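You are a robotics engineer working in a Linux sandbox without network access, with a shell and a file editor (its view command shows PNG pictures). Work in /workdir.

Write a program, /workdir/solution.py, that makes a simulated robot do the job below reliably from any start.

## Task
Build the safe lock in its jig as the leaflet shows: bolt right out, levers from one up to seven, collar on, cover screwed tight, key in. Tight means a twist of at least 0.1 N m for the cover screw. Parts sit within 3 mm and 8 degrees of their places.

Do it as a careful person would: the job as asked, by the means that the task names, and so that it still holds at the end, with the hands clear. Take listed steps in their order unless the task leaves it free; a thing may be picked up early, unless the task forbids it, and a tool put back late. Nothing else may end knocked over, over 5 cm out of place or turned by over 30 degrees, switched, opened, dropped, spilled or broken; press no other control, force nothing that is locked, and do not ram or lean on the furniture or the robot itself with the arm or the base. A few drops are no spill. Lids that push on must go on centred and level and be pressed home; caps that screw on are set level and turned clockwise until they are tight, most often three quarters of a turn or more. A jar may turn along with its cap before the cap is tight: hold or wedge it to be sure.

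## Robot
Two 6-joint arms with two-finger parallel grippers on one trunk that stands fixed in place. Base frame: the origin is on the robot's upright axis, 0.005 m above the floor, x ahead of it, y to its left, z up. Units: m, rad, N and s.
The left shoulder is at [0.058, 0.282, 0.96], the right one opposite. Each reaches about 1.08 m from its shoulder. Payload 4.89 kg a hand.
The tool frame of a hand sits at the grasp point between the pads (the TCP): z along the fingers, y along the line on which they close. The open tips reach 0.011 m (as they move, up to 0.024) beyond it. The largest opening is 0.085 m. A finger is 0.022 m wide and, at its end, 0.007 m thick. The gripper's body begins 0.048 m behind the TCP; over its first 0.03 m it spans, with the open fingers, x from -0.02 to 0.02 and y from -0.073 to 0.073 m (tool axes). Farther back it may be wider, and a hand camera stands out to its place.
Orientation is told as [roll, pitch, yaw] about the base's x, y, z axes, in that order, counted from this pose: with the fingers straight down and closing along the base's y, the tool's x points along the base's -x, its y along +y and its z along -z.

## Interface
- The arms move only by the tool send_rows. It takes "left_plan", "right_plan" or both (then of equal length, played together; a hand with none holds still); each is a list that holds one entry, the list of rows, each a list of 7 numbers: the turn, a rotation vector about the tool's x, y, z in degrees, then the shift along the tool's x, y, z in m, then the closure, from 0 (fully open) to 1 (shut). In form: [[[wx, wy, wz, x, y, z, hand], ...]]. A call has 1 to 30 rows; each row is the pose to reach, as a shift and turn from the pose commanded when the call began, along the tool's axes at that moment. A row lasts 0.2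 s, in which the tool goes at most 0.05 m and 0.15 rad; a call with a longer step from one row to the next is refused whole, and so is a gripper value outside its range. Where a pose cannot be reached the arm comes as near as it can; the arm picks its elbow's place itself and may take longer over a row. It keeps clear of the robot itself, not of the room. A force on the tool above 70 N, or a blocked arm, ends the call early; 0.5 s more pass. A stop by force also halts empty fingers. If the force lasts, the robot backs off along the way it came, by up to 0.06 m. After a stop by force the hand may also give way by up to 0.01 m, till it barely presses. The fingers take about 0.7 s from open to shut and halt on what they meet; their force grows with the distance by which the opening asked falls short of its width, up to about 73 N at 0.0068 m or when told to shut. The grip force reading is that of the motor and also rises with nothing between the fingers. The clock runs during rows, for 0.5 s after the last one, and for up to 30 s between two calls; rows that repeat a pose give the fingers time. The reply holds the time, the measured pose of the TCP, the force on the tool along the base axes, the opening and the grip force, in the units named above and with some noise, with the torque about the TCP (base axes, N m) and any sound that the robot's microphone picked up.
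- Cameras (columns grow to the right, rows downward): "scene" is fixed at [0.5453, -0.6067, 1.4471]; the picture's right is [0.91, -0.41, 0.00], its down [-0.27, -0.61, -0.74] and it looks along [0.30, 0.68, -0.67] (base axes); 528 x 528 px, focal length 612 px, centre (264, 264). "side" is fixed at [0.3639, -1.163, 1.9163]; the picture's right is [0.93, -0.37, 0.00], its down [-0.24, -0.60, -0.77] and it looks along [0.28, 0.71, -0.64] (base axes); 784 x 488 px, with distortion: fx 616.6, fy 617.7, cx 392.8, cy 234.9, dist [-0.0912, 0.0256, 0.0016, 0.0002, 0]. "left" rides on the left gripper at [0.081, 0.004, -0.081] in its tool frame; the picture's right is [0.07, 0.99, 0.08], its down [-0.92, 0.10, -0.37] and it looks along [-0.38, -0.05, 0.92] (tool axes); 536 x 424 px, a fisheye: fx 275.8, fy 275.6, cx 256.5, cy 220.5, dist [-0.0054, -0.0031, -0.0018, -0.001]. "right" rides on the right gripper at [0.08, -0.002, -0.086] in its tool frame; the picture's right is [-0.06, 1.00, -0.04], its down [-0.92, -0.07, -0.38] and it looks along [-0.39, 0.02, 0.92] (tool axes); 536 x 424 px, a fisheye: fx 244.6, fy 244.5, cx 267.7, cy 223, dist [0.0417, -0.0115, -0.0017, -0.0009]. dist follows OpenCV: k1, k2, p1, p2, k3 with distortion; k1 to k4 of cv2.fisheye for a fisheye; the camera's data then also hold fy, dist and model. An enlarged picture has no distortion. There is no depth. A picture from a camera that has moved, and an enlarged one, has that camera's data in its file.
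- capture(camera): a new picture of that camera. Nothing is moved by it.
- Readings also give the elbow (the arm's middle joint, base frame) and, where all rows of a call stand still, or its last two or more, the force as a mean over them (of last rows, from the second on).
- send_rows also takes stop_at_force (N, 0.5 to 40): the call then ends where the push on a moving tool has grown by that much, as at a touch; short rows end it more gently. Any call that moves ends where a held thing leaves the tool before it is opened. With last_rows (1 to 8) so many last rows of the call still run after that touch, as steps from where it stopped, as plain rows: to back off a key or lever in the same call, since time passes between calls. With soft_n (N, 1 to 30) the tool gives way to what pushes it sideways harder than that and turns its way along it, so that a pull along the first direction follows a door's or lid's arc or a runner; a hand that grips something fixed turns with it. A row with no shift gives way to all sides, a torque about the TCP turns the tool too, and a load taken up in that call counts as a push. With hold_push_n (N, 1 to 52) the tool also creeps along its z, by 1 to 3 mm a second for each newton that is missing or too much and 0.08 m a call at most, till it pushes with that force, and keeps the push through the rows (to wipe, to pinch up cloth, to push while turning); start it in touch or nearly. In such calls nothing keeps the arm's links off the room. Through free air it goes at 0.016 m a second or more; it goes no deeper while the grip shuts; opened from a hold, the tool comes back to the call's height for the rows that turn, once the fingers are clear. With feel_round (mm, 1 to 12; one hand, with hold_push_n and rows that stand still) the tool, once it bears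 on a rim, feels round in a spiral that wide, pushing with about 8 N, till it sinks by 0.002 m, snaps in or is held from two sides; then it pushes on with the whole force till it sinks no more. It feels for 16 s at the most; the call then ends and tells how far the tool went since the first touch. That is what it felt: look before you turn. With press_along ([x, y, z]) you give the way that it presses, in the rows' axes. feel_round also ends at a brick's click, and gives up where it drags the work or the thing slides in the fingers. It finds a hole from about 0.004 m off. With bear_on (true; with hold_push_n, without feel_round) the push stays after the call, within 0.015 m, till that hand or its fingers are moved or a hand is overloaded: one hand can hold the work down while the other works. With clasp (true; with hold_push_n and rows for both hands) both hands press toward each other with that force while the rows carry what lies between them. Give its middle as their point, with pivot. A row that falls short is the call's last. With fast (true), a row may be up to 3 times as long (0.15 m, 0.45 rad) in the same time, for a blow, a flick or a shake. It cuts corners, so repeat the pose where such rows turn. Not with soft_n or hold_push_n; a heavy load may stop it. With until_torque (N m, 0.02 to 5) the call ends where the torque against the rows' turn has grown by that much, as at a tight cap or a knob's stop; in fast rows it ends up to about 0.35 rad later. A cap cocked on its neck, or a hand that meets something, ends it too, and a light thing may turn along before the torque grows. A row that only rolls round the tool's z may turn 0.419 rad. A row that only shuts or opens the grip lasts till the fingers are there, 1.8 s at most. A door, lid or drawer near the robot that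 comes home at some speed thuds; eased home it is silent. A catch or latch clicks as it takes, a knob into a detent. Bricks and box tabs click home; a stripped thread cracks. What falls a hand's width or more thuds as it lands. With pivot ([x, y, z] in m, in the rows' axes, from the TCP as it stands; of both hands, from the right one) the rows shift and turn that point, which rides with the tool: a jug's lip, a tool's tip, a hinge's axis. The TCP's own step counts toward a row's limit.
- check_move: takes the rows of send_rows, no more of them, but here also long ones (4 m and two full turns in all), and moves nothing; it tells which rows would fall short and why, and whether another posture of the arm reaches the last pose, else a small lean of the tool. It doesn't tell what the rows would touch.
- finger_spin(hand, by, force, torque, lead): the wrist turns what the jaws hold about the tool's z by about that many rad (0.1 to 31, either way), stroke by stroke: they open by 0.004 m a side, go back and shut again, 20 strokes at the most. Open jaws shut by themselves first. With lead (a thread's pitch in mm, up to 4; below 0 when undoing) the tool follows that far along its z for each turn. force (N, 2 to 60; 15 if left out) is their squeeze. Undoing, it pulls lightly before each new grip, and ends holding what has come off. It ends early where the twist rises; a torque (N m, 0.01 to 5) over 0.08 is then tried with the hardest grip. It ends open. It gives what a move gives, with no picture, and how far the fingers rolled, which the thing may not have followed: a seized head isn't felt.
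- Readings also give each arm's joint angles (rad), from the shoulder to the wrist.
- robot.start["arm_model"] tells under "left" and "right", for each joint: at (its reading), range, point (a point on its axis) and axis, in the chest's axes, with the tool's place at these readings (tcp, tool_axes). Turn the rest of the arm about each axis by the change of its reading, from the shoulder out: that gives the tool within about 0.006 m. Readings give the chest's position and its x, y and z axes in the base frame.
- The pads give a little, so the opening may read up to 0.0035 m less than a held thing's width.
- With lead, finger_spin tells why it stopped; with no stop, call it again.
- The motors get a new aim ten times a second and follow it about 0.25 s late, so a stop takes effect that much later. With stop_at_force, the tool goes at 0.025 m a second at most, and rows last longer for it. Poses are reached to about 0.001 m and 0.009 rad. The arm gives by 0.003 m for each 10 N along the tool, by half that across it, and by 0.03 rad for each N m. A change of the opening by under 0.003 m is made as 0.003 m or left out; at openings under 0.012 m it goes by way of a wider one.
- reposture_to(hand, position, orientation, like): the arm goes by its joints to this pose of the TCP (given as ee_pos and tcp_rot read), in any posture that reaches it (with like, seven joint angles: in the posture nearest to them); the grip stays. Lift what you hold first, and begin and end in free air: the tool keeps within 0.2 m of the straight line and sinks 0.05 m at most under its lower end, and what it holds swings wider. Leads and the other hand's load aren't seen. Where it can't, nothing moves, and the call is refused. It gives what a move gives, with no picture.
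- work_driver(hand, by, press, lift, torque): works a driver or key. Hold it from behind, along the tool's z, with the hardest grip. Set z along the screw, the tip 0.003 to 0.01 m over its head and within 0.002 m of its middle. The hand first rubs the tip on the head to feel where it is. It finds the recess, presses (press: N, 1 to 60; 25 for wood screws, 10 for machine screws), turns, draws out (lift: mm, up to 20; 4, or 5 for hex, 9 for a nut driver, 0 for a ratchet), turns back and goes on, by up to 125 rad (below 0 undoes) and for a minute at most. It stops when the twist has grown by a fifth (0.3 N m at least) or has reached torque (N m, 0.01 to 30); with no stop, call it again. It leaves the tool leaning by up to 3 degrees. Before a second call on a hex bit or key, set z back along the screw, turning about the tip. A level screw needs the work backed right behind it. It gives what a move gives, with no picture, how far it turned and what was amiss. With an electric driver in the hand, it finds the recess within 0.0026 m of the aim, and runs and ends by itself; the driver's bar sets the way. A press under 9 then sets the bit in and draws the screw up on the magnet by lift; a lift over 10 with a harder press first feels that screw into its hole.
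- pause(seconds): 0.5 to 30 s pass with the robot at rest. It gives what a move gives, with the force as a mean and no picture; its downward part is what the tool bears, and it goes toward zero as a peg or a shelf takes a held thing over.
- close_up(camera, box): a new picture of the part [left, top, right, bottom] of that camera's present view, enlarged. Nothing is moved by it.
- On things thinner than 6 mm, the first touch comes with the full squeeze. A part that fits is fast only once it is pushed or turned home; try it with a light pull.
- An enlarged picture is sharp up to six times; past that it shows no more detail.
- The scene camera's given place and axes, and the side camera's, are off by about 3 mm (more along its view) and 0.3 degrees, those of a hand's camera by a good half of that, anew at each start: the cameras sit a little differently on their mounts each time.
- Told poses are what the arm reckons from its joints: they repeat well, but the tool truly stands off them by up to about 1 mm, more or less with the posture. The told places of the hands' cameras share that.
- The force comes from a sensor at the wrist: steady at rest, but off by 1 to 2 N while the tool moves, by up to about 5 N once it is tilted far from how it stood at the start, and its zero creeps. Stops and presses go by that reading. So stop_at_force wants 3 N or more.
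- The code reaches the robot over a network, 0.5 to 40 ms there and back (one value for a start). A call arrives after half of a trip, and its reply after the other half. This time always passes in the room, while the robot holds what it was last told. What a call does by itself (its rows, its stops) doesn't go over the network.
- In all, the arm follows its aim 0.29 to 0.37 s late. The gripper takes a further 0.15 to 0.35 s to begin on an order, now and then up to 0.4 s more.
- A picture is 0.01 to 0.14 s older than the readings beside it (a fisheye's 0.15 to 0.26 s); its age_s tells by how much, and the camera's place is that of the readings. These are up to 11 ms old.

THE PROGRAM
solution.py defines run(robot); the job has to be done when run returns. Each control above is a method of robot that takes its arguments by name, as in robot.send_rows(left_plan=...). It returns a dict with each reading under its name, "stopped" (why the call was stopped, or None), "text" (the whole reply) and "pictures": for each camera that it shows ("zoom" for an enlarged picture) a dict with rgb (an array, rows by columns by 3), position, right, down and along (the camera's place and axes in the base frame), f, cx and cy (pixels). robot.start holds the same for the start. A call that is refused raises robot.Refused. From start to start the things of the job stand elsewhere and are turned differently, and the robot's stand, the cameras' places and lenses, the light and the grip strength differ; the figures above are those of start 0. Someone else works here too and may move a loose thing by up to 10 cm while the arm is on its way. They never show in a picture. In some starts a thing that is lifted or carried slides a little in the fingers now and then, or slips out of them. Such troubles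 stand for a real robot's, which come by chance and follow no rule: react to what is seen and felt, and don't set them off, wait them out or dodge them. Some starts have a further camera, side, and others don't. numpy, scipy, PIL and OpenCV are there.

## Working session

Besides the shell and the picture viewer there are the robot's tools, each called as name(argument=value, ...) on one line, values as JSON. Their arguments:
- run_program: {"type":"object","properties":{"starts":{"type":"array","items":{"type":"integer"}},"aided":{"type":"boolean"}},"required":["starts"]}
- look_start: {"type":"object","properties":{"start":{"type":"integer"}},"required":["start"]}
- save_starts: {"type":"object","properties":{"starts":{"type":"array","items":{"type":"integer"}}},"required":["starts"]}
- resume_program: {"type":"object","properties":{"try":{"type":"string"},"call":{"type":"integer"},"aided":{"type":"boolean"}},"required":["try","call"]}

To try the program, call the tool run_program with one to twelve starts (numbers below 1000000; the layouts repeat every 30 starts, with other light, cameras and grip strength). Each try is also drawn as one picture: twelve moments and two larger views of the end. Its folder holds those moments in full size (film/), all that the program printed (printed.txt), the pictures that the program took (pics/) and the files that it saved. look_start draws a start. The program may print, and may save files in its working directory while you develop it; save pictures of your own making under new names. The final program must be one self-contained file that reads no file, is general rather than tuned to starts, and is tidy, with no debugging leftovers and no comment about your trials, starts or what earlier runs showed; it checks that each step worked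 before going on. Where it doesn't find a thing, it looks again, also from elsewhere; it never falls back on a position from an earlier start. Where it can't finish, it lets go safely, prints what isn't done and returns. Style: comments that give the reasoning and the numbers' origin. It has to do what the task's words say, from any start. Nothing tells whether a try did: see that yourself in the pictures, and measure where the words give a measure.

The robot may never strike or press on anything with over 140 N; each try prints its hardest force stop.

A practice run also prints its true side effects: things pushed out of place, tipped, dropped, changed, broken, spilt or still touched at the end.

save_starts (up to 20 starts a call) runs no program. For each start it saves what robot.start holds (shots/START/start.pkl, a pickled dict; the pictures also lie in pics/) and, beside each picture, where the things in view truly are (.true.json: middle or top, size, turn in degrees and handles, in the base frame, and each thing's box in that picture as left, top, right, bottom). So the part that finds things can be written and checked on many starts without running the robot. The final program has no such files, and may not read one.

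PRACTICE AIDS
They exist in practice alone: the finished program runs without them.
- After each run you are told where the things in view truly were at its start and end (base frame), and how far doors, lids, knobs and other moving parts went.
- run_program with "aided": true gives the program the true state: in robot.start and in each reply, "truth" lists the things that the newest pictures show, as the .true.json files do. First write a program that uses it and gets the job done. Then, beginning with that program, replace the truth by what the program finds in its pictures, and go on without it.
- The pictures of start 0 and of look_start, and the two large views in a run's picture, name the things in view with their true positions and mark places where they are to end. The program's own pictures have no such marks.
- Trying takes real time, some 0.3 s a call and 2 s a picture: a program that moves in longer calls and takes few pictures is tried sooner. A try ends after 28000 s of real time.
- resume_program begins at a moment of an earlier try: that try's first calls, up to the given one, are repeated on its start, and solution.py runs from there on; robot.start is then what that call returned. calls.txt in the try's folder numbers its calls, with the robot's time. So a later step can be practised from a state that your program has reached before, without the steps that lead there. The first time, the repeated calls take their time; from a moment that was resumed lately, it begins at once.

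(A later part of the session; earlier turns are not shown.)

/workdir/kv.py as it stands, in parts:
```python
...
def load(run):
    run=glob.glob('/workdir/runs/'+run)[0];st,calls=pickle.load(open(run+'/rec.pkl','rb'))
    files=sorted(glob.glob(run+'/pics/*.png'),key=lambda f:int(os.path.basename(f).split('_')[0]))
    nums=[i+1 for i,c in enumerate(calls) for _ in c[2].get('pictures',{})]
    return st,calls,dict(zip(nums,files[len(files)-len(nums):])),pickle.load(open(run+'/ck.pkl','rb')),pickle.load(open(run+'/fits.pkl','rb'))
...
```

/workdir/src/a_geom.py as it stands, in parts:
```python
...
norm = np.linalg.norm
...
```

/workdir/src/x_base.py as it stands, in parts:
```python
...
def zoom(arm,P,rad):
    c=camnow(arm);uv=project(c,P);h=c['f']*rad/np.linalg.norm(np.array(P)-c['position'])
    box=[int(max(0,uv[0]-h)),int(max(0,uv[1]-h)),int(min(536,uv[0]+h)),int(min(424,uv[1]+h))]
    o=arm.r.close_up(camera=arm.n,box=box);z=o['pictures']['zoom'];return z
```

```bash
cd /workdir && cat > fin.py <<'P'
import cv2,glob,json,numpy as np
T=[]
for r in sorted(glob.glob('runs/050_*')):
    F=sorted(glob.glob(r+'/pics/*zoom.png'),key=lambda f:int(f.split('/')[-1].split('_')[0]))
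    P=np.array([json.load(open(f[:-3]+'json'))['position'] for f in F])
    high=[i for i in range(len(F)) if abs(P[i,2]-P[:20,2].max())<.012]
    first=[i for i in high if i<20]
    mid=first[-2]
    again=[i for i in high if i>first[-1] and np.linalg.norm(P[i]-P[mid])<.003]
    print(r,len(F),first,'searches at',[F[i].split('/')[-1][:3] for i in again])
    im=cv2.imread(F[-2]);im=cv2.resize(im,(400,330));cv2.putText(im,r[-3:],(5,22),0,.7,(0,255,255),2);T.append(im)
cv2.imwrite('v/fin.png',np.vstack([np.hstack(T[i:i+4]) for i in(0,4,8)]))
P
python3 fin.py
```

```text
runs/050_start210 129 [13, 14, 15] searches at ['284', '532']
runs/050_start212 134 [13, 14, 15] searches at []
runs/050_start214 168 [13, 14, 15] searches at ['110', '249', '286', '317', '422', '733']
runs/050_start216 150 [13, 14, 15] searches at []
runs/050_start218 127 [13, 14, 15] searches at ['555']
runs/050_start224 166 [13, 14, 15] searches at ['131', '245', '288', '325', '704']
runs/050_start226 113 [13, 14, 15] searches at []
runs/050_start229 117 [13, 14, 15] searches at []
runs/050_start230 141 [13, 14, 15] searches at []
runs/050_start234 160 [13, 14, 15] searches at ['208', '265', '740']
runs/050_start237 132 [13, 14, 15] searches at ['296']
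runs/050_start238 162 [13, 14, 15] searches at ['304', '351']
```

View /workdir/v/fin.png

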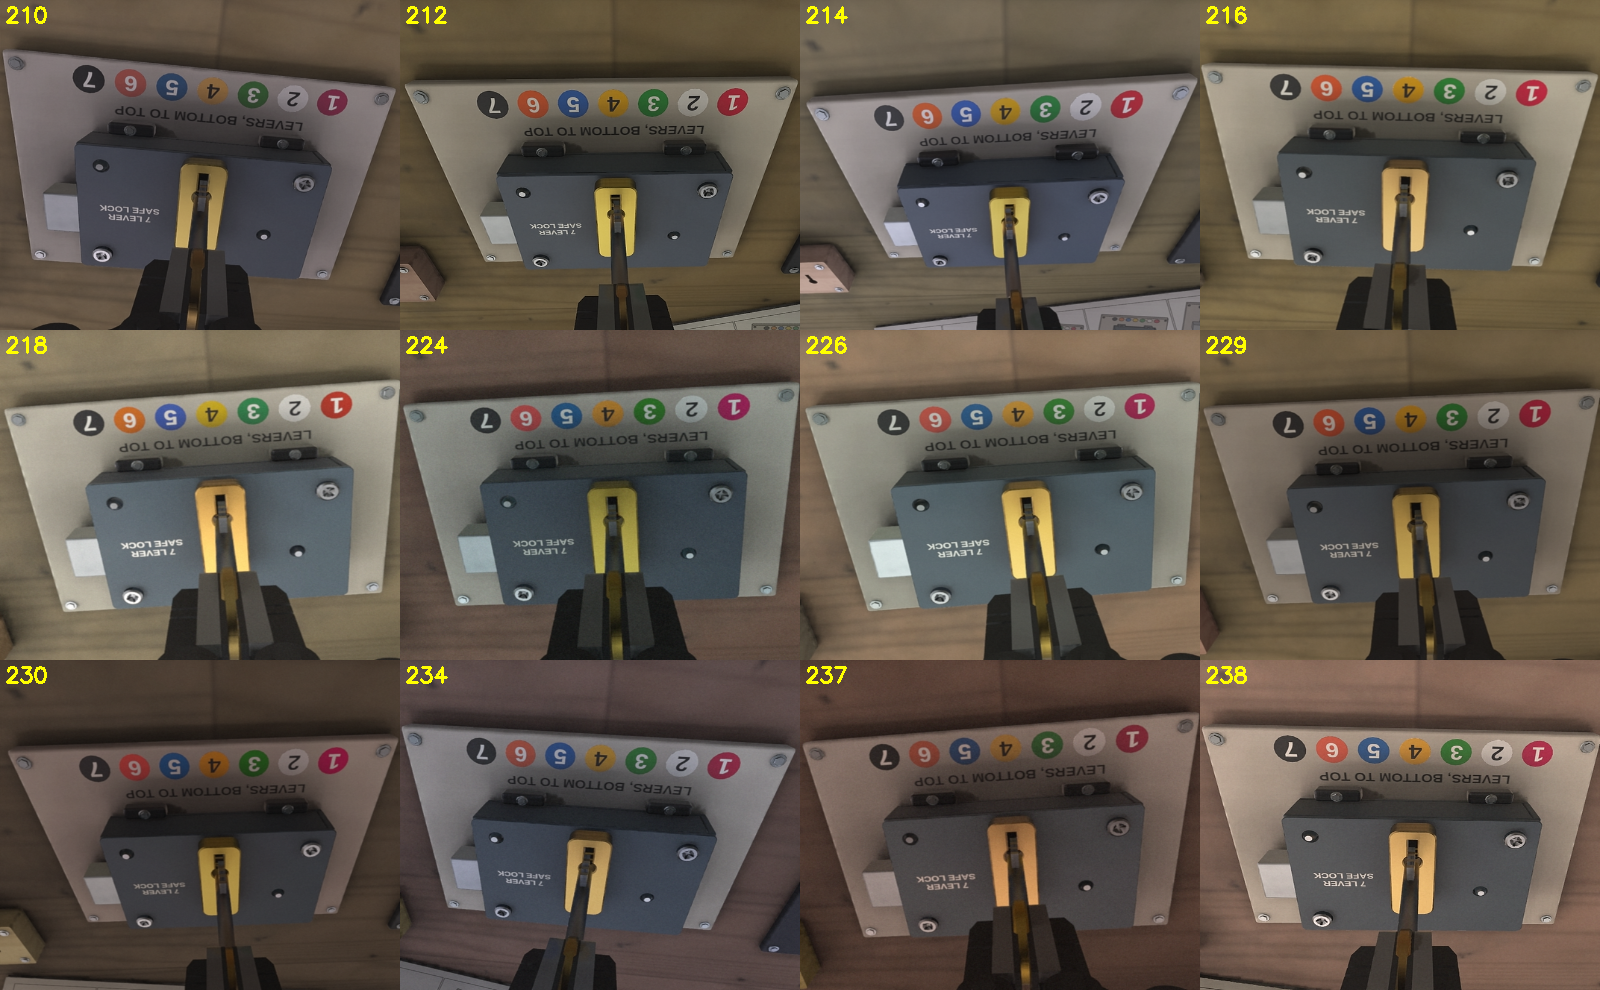

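```bash
cd /workdir && cat > fin2.py <<'P'
import cv2,glob,json,numpy as np
T=[]
for r in sorted(glob.glob('runs/050_*')):
    F=sorted(glob.glob(r+'/pics/*zoom.png'),key=lambda f:int(f.split('/')[-1].split('_')[0]))
    P=np.array([json.load(open(f[:-3]+'json'))['position'] for f in F])
    high=[i for i in range(len(F)) if abs(P[i,2]-P[:20,2].max())<.012]
    for i in [i for i in high if i>15 and np.linalg.norm(P[i]-P[14])<.003]:
        a=i
        while a in high:a-=1
        b=i
        while b in high:b+=1
        for k,t in((a,'before'),(b,'search')):
            im=cv2.resize(cv2.imread(F[k]),(250,220));im=(255*(im/255)**.75).astype(np.uint8);cv2.putText(im,r[-3:]+' '+F[k].split('/')[-1][:3]+' '+t,(3,16),0,.5,(0,255,255),1);T.append(im)
T+=[T[0]*0]*(-len(T)%8)
cv2.imwrite('v/fin2.png',np.vstack([np.hstack(T[i:i+8]) for i in range(0,len(T),8)]))
P
python3 fin2.py
```

```text
(no output)
```

View /workdir/v/fin2.png

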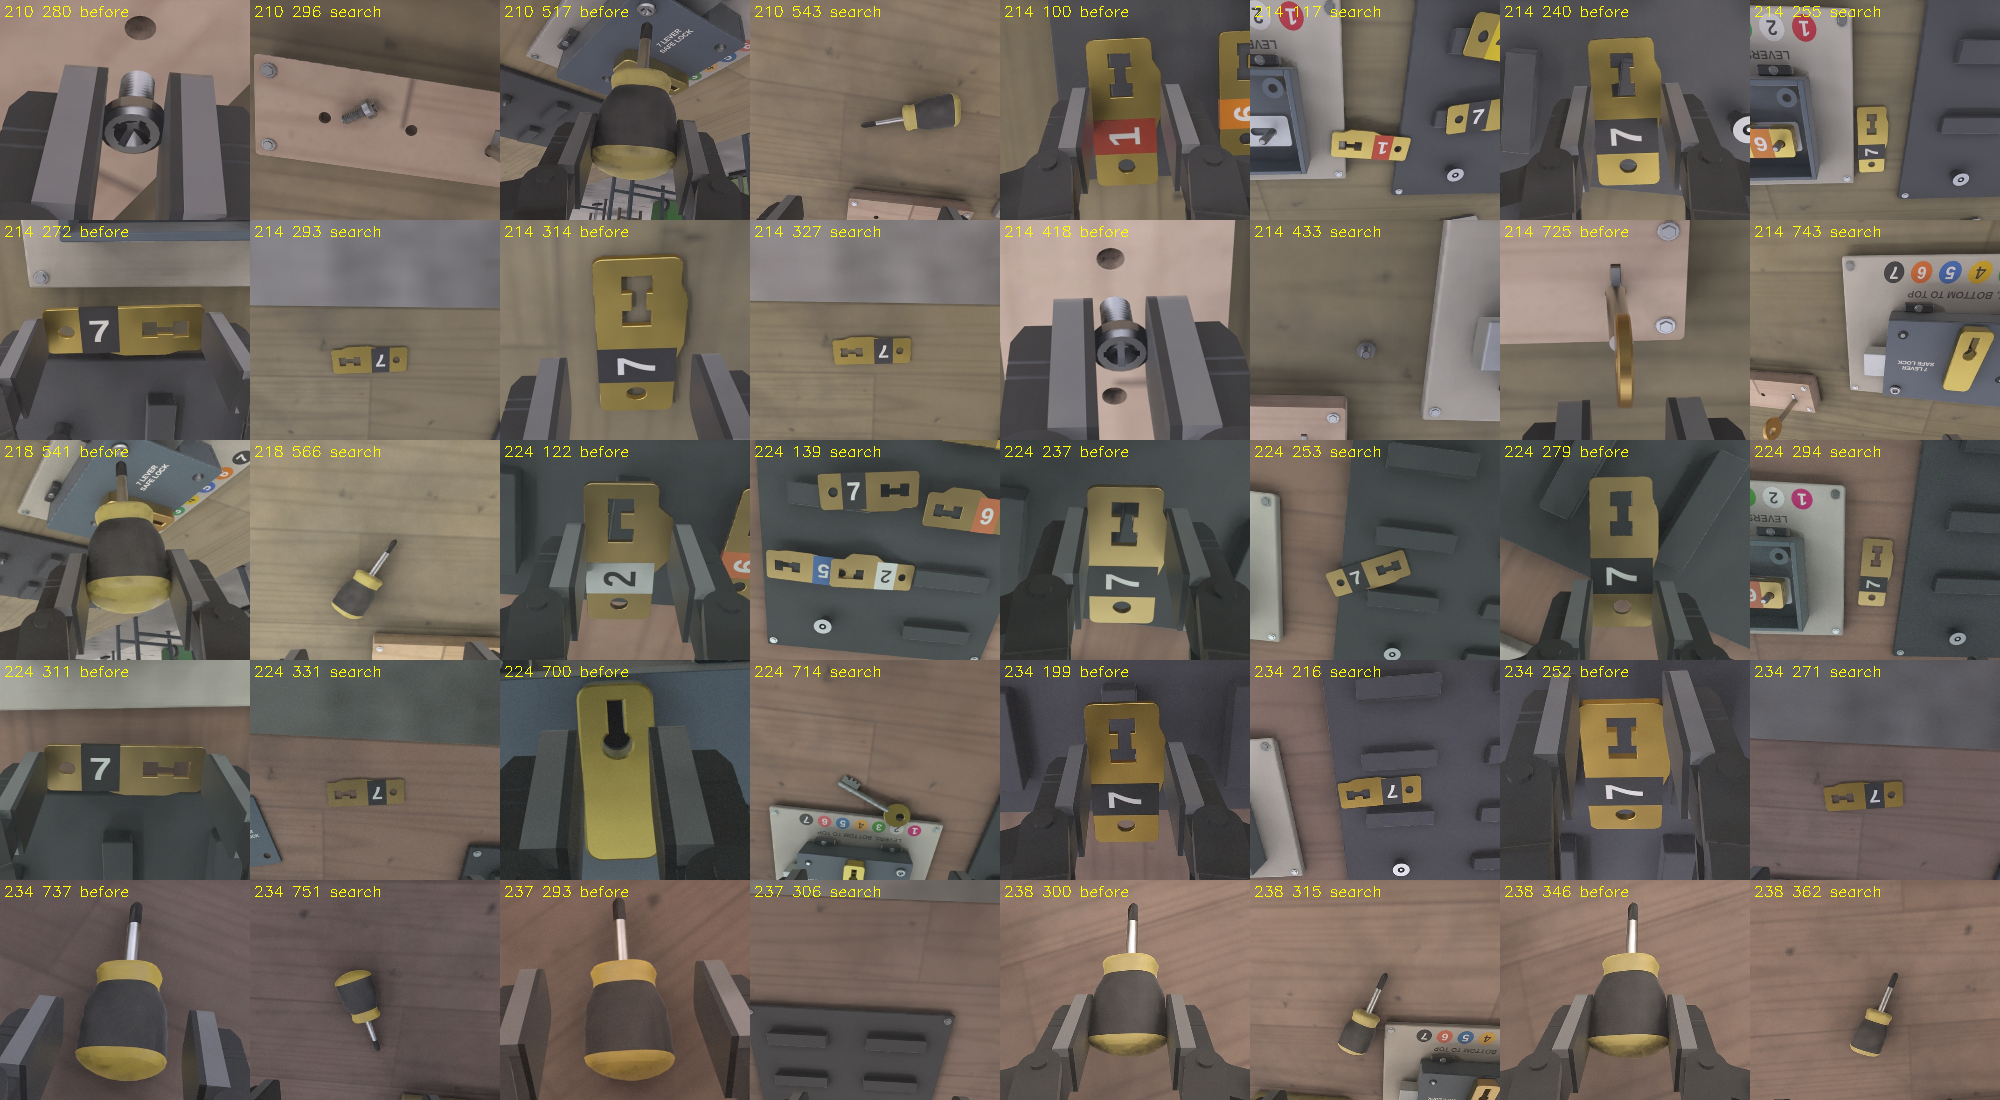

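```bash
cd /workdir && cmp solution.py runs/050_start210/solution.py && echo same; grep -n -i "truth\|pickle\|open(\|dbg\|trial\|start [0-9]\|earlier run\|todo" solution.py; grep -n "^import\|^from\|print(" solution.py; python3 -m pyflakes solution.py 2>&1 | head; python3 -c "import solution; print(solution.run)"
```

```text
same
12:import contextlib
13:import copy
14:import functools
15:import itertools
16:import operator
18:import cv2
19:import numpy as np
20:from scipy.optimize import least_squares
21:from scipy.spatial.transform import Rotation
2168:        print(f"Stopped: {trouble}.")
2170:    print("Not done: " + "; ".join(job.undone()) + "." if job.undone() else "The lock is built.")
python3.13: No module named pyflakes
<function run at 0x7f09392ed3a0>
```

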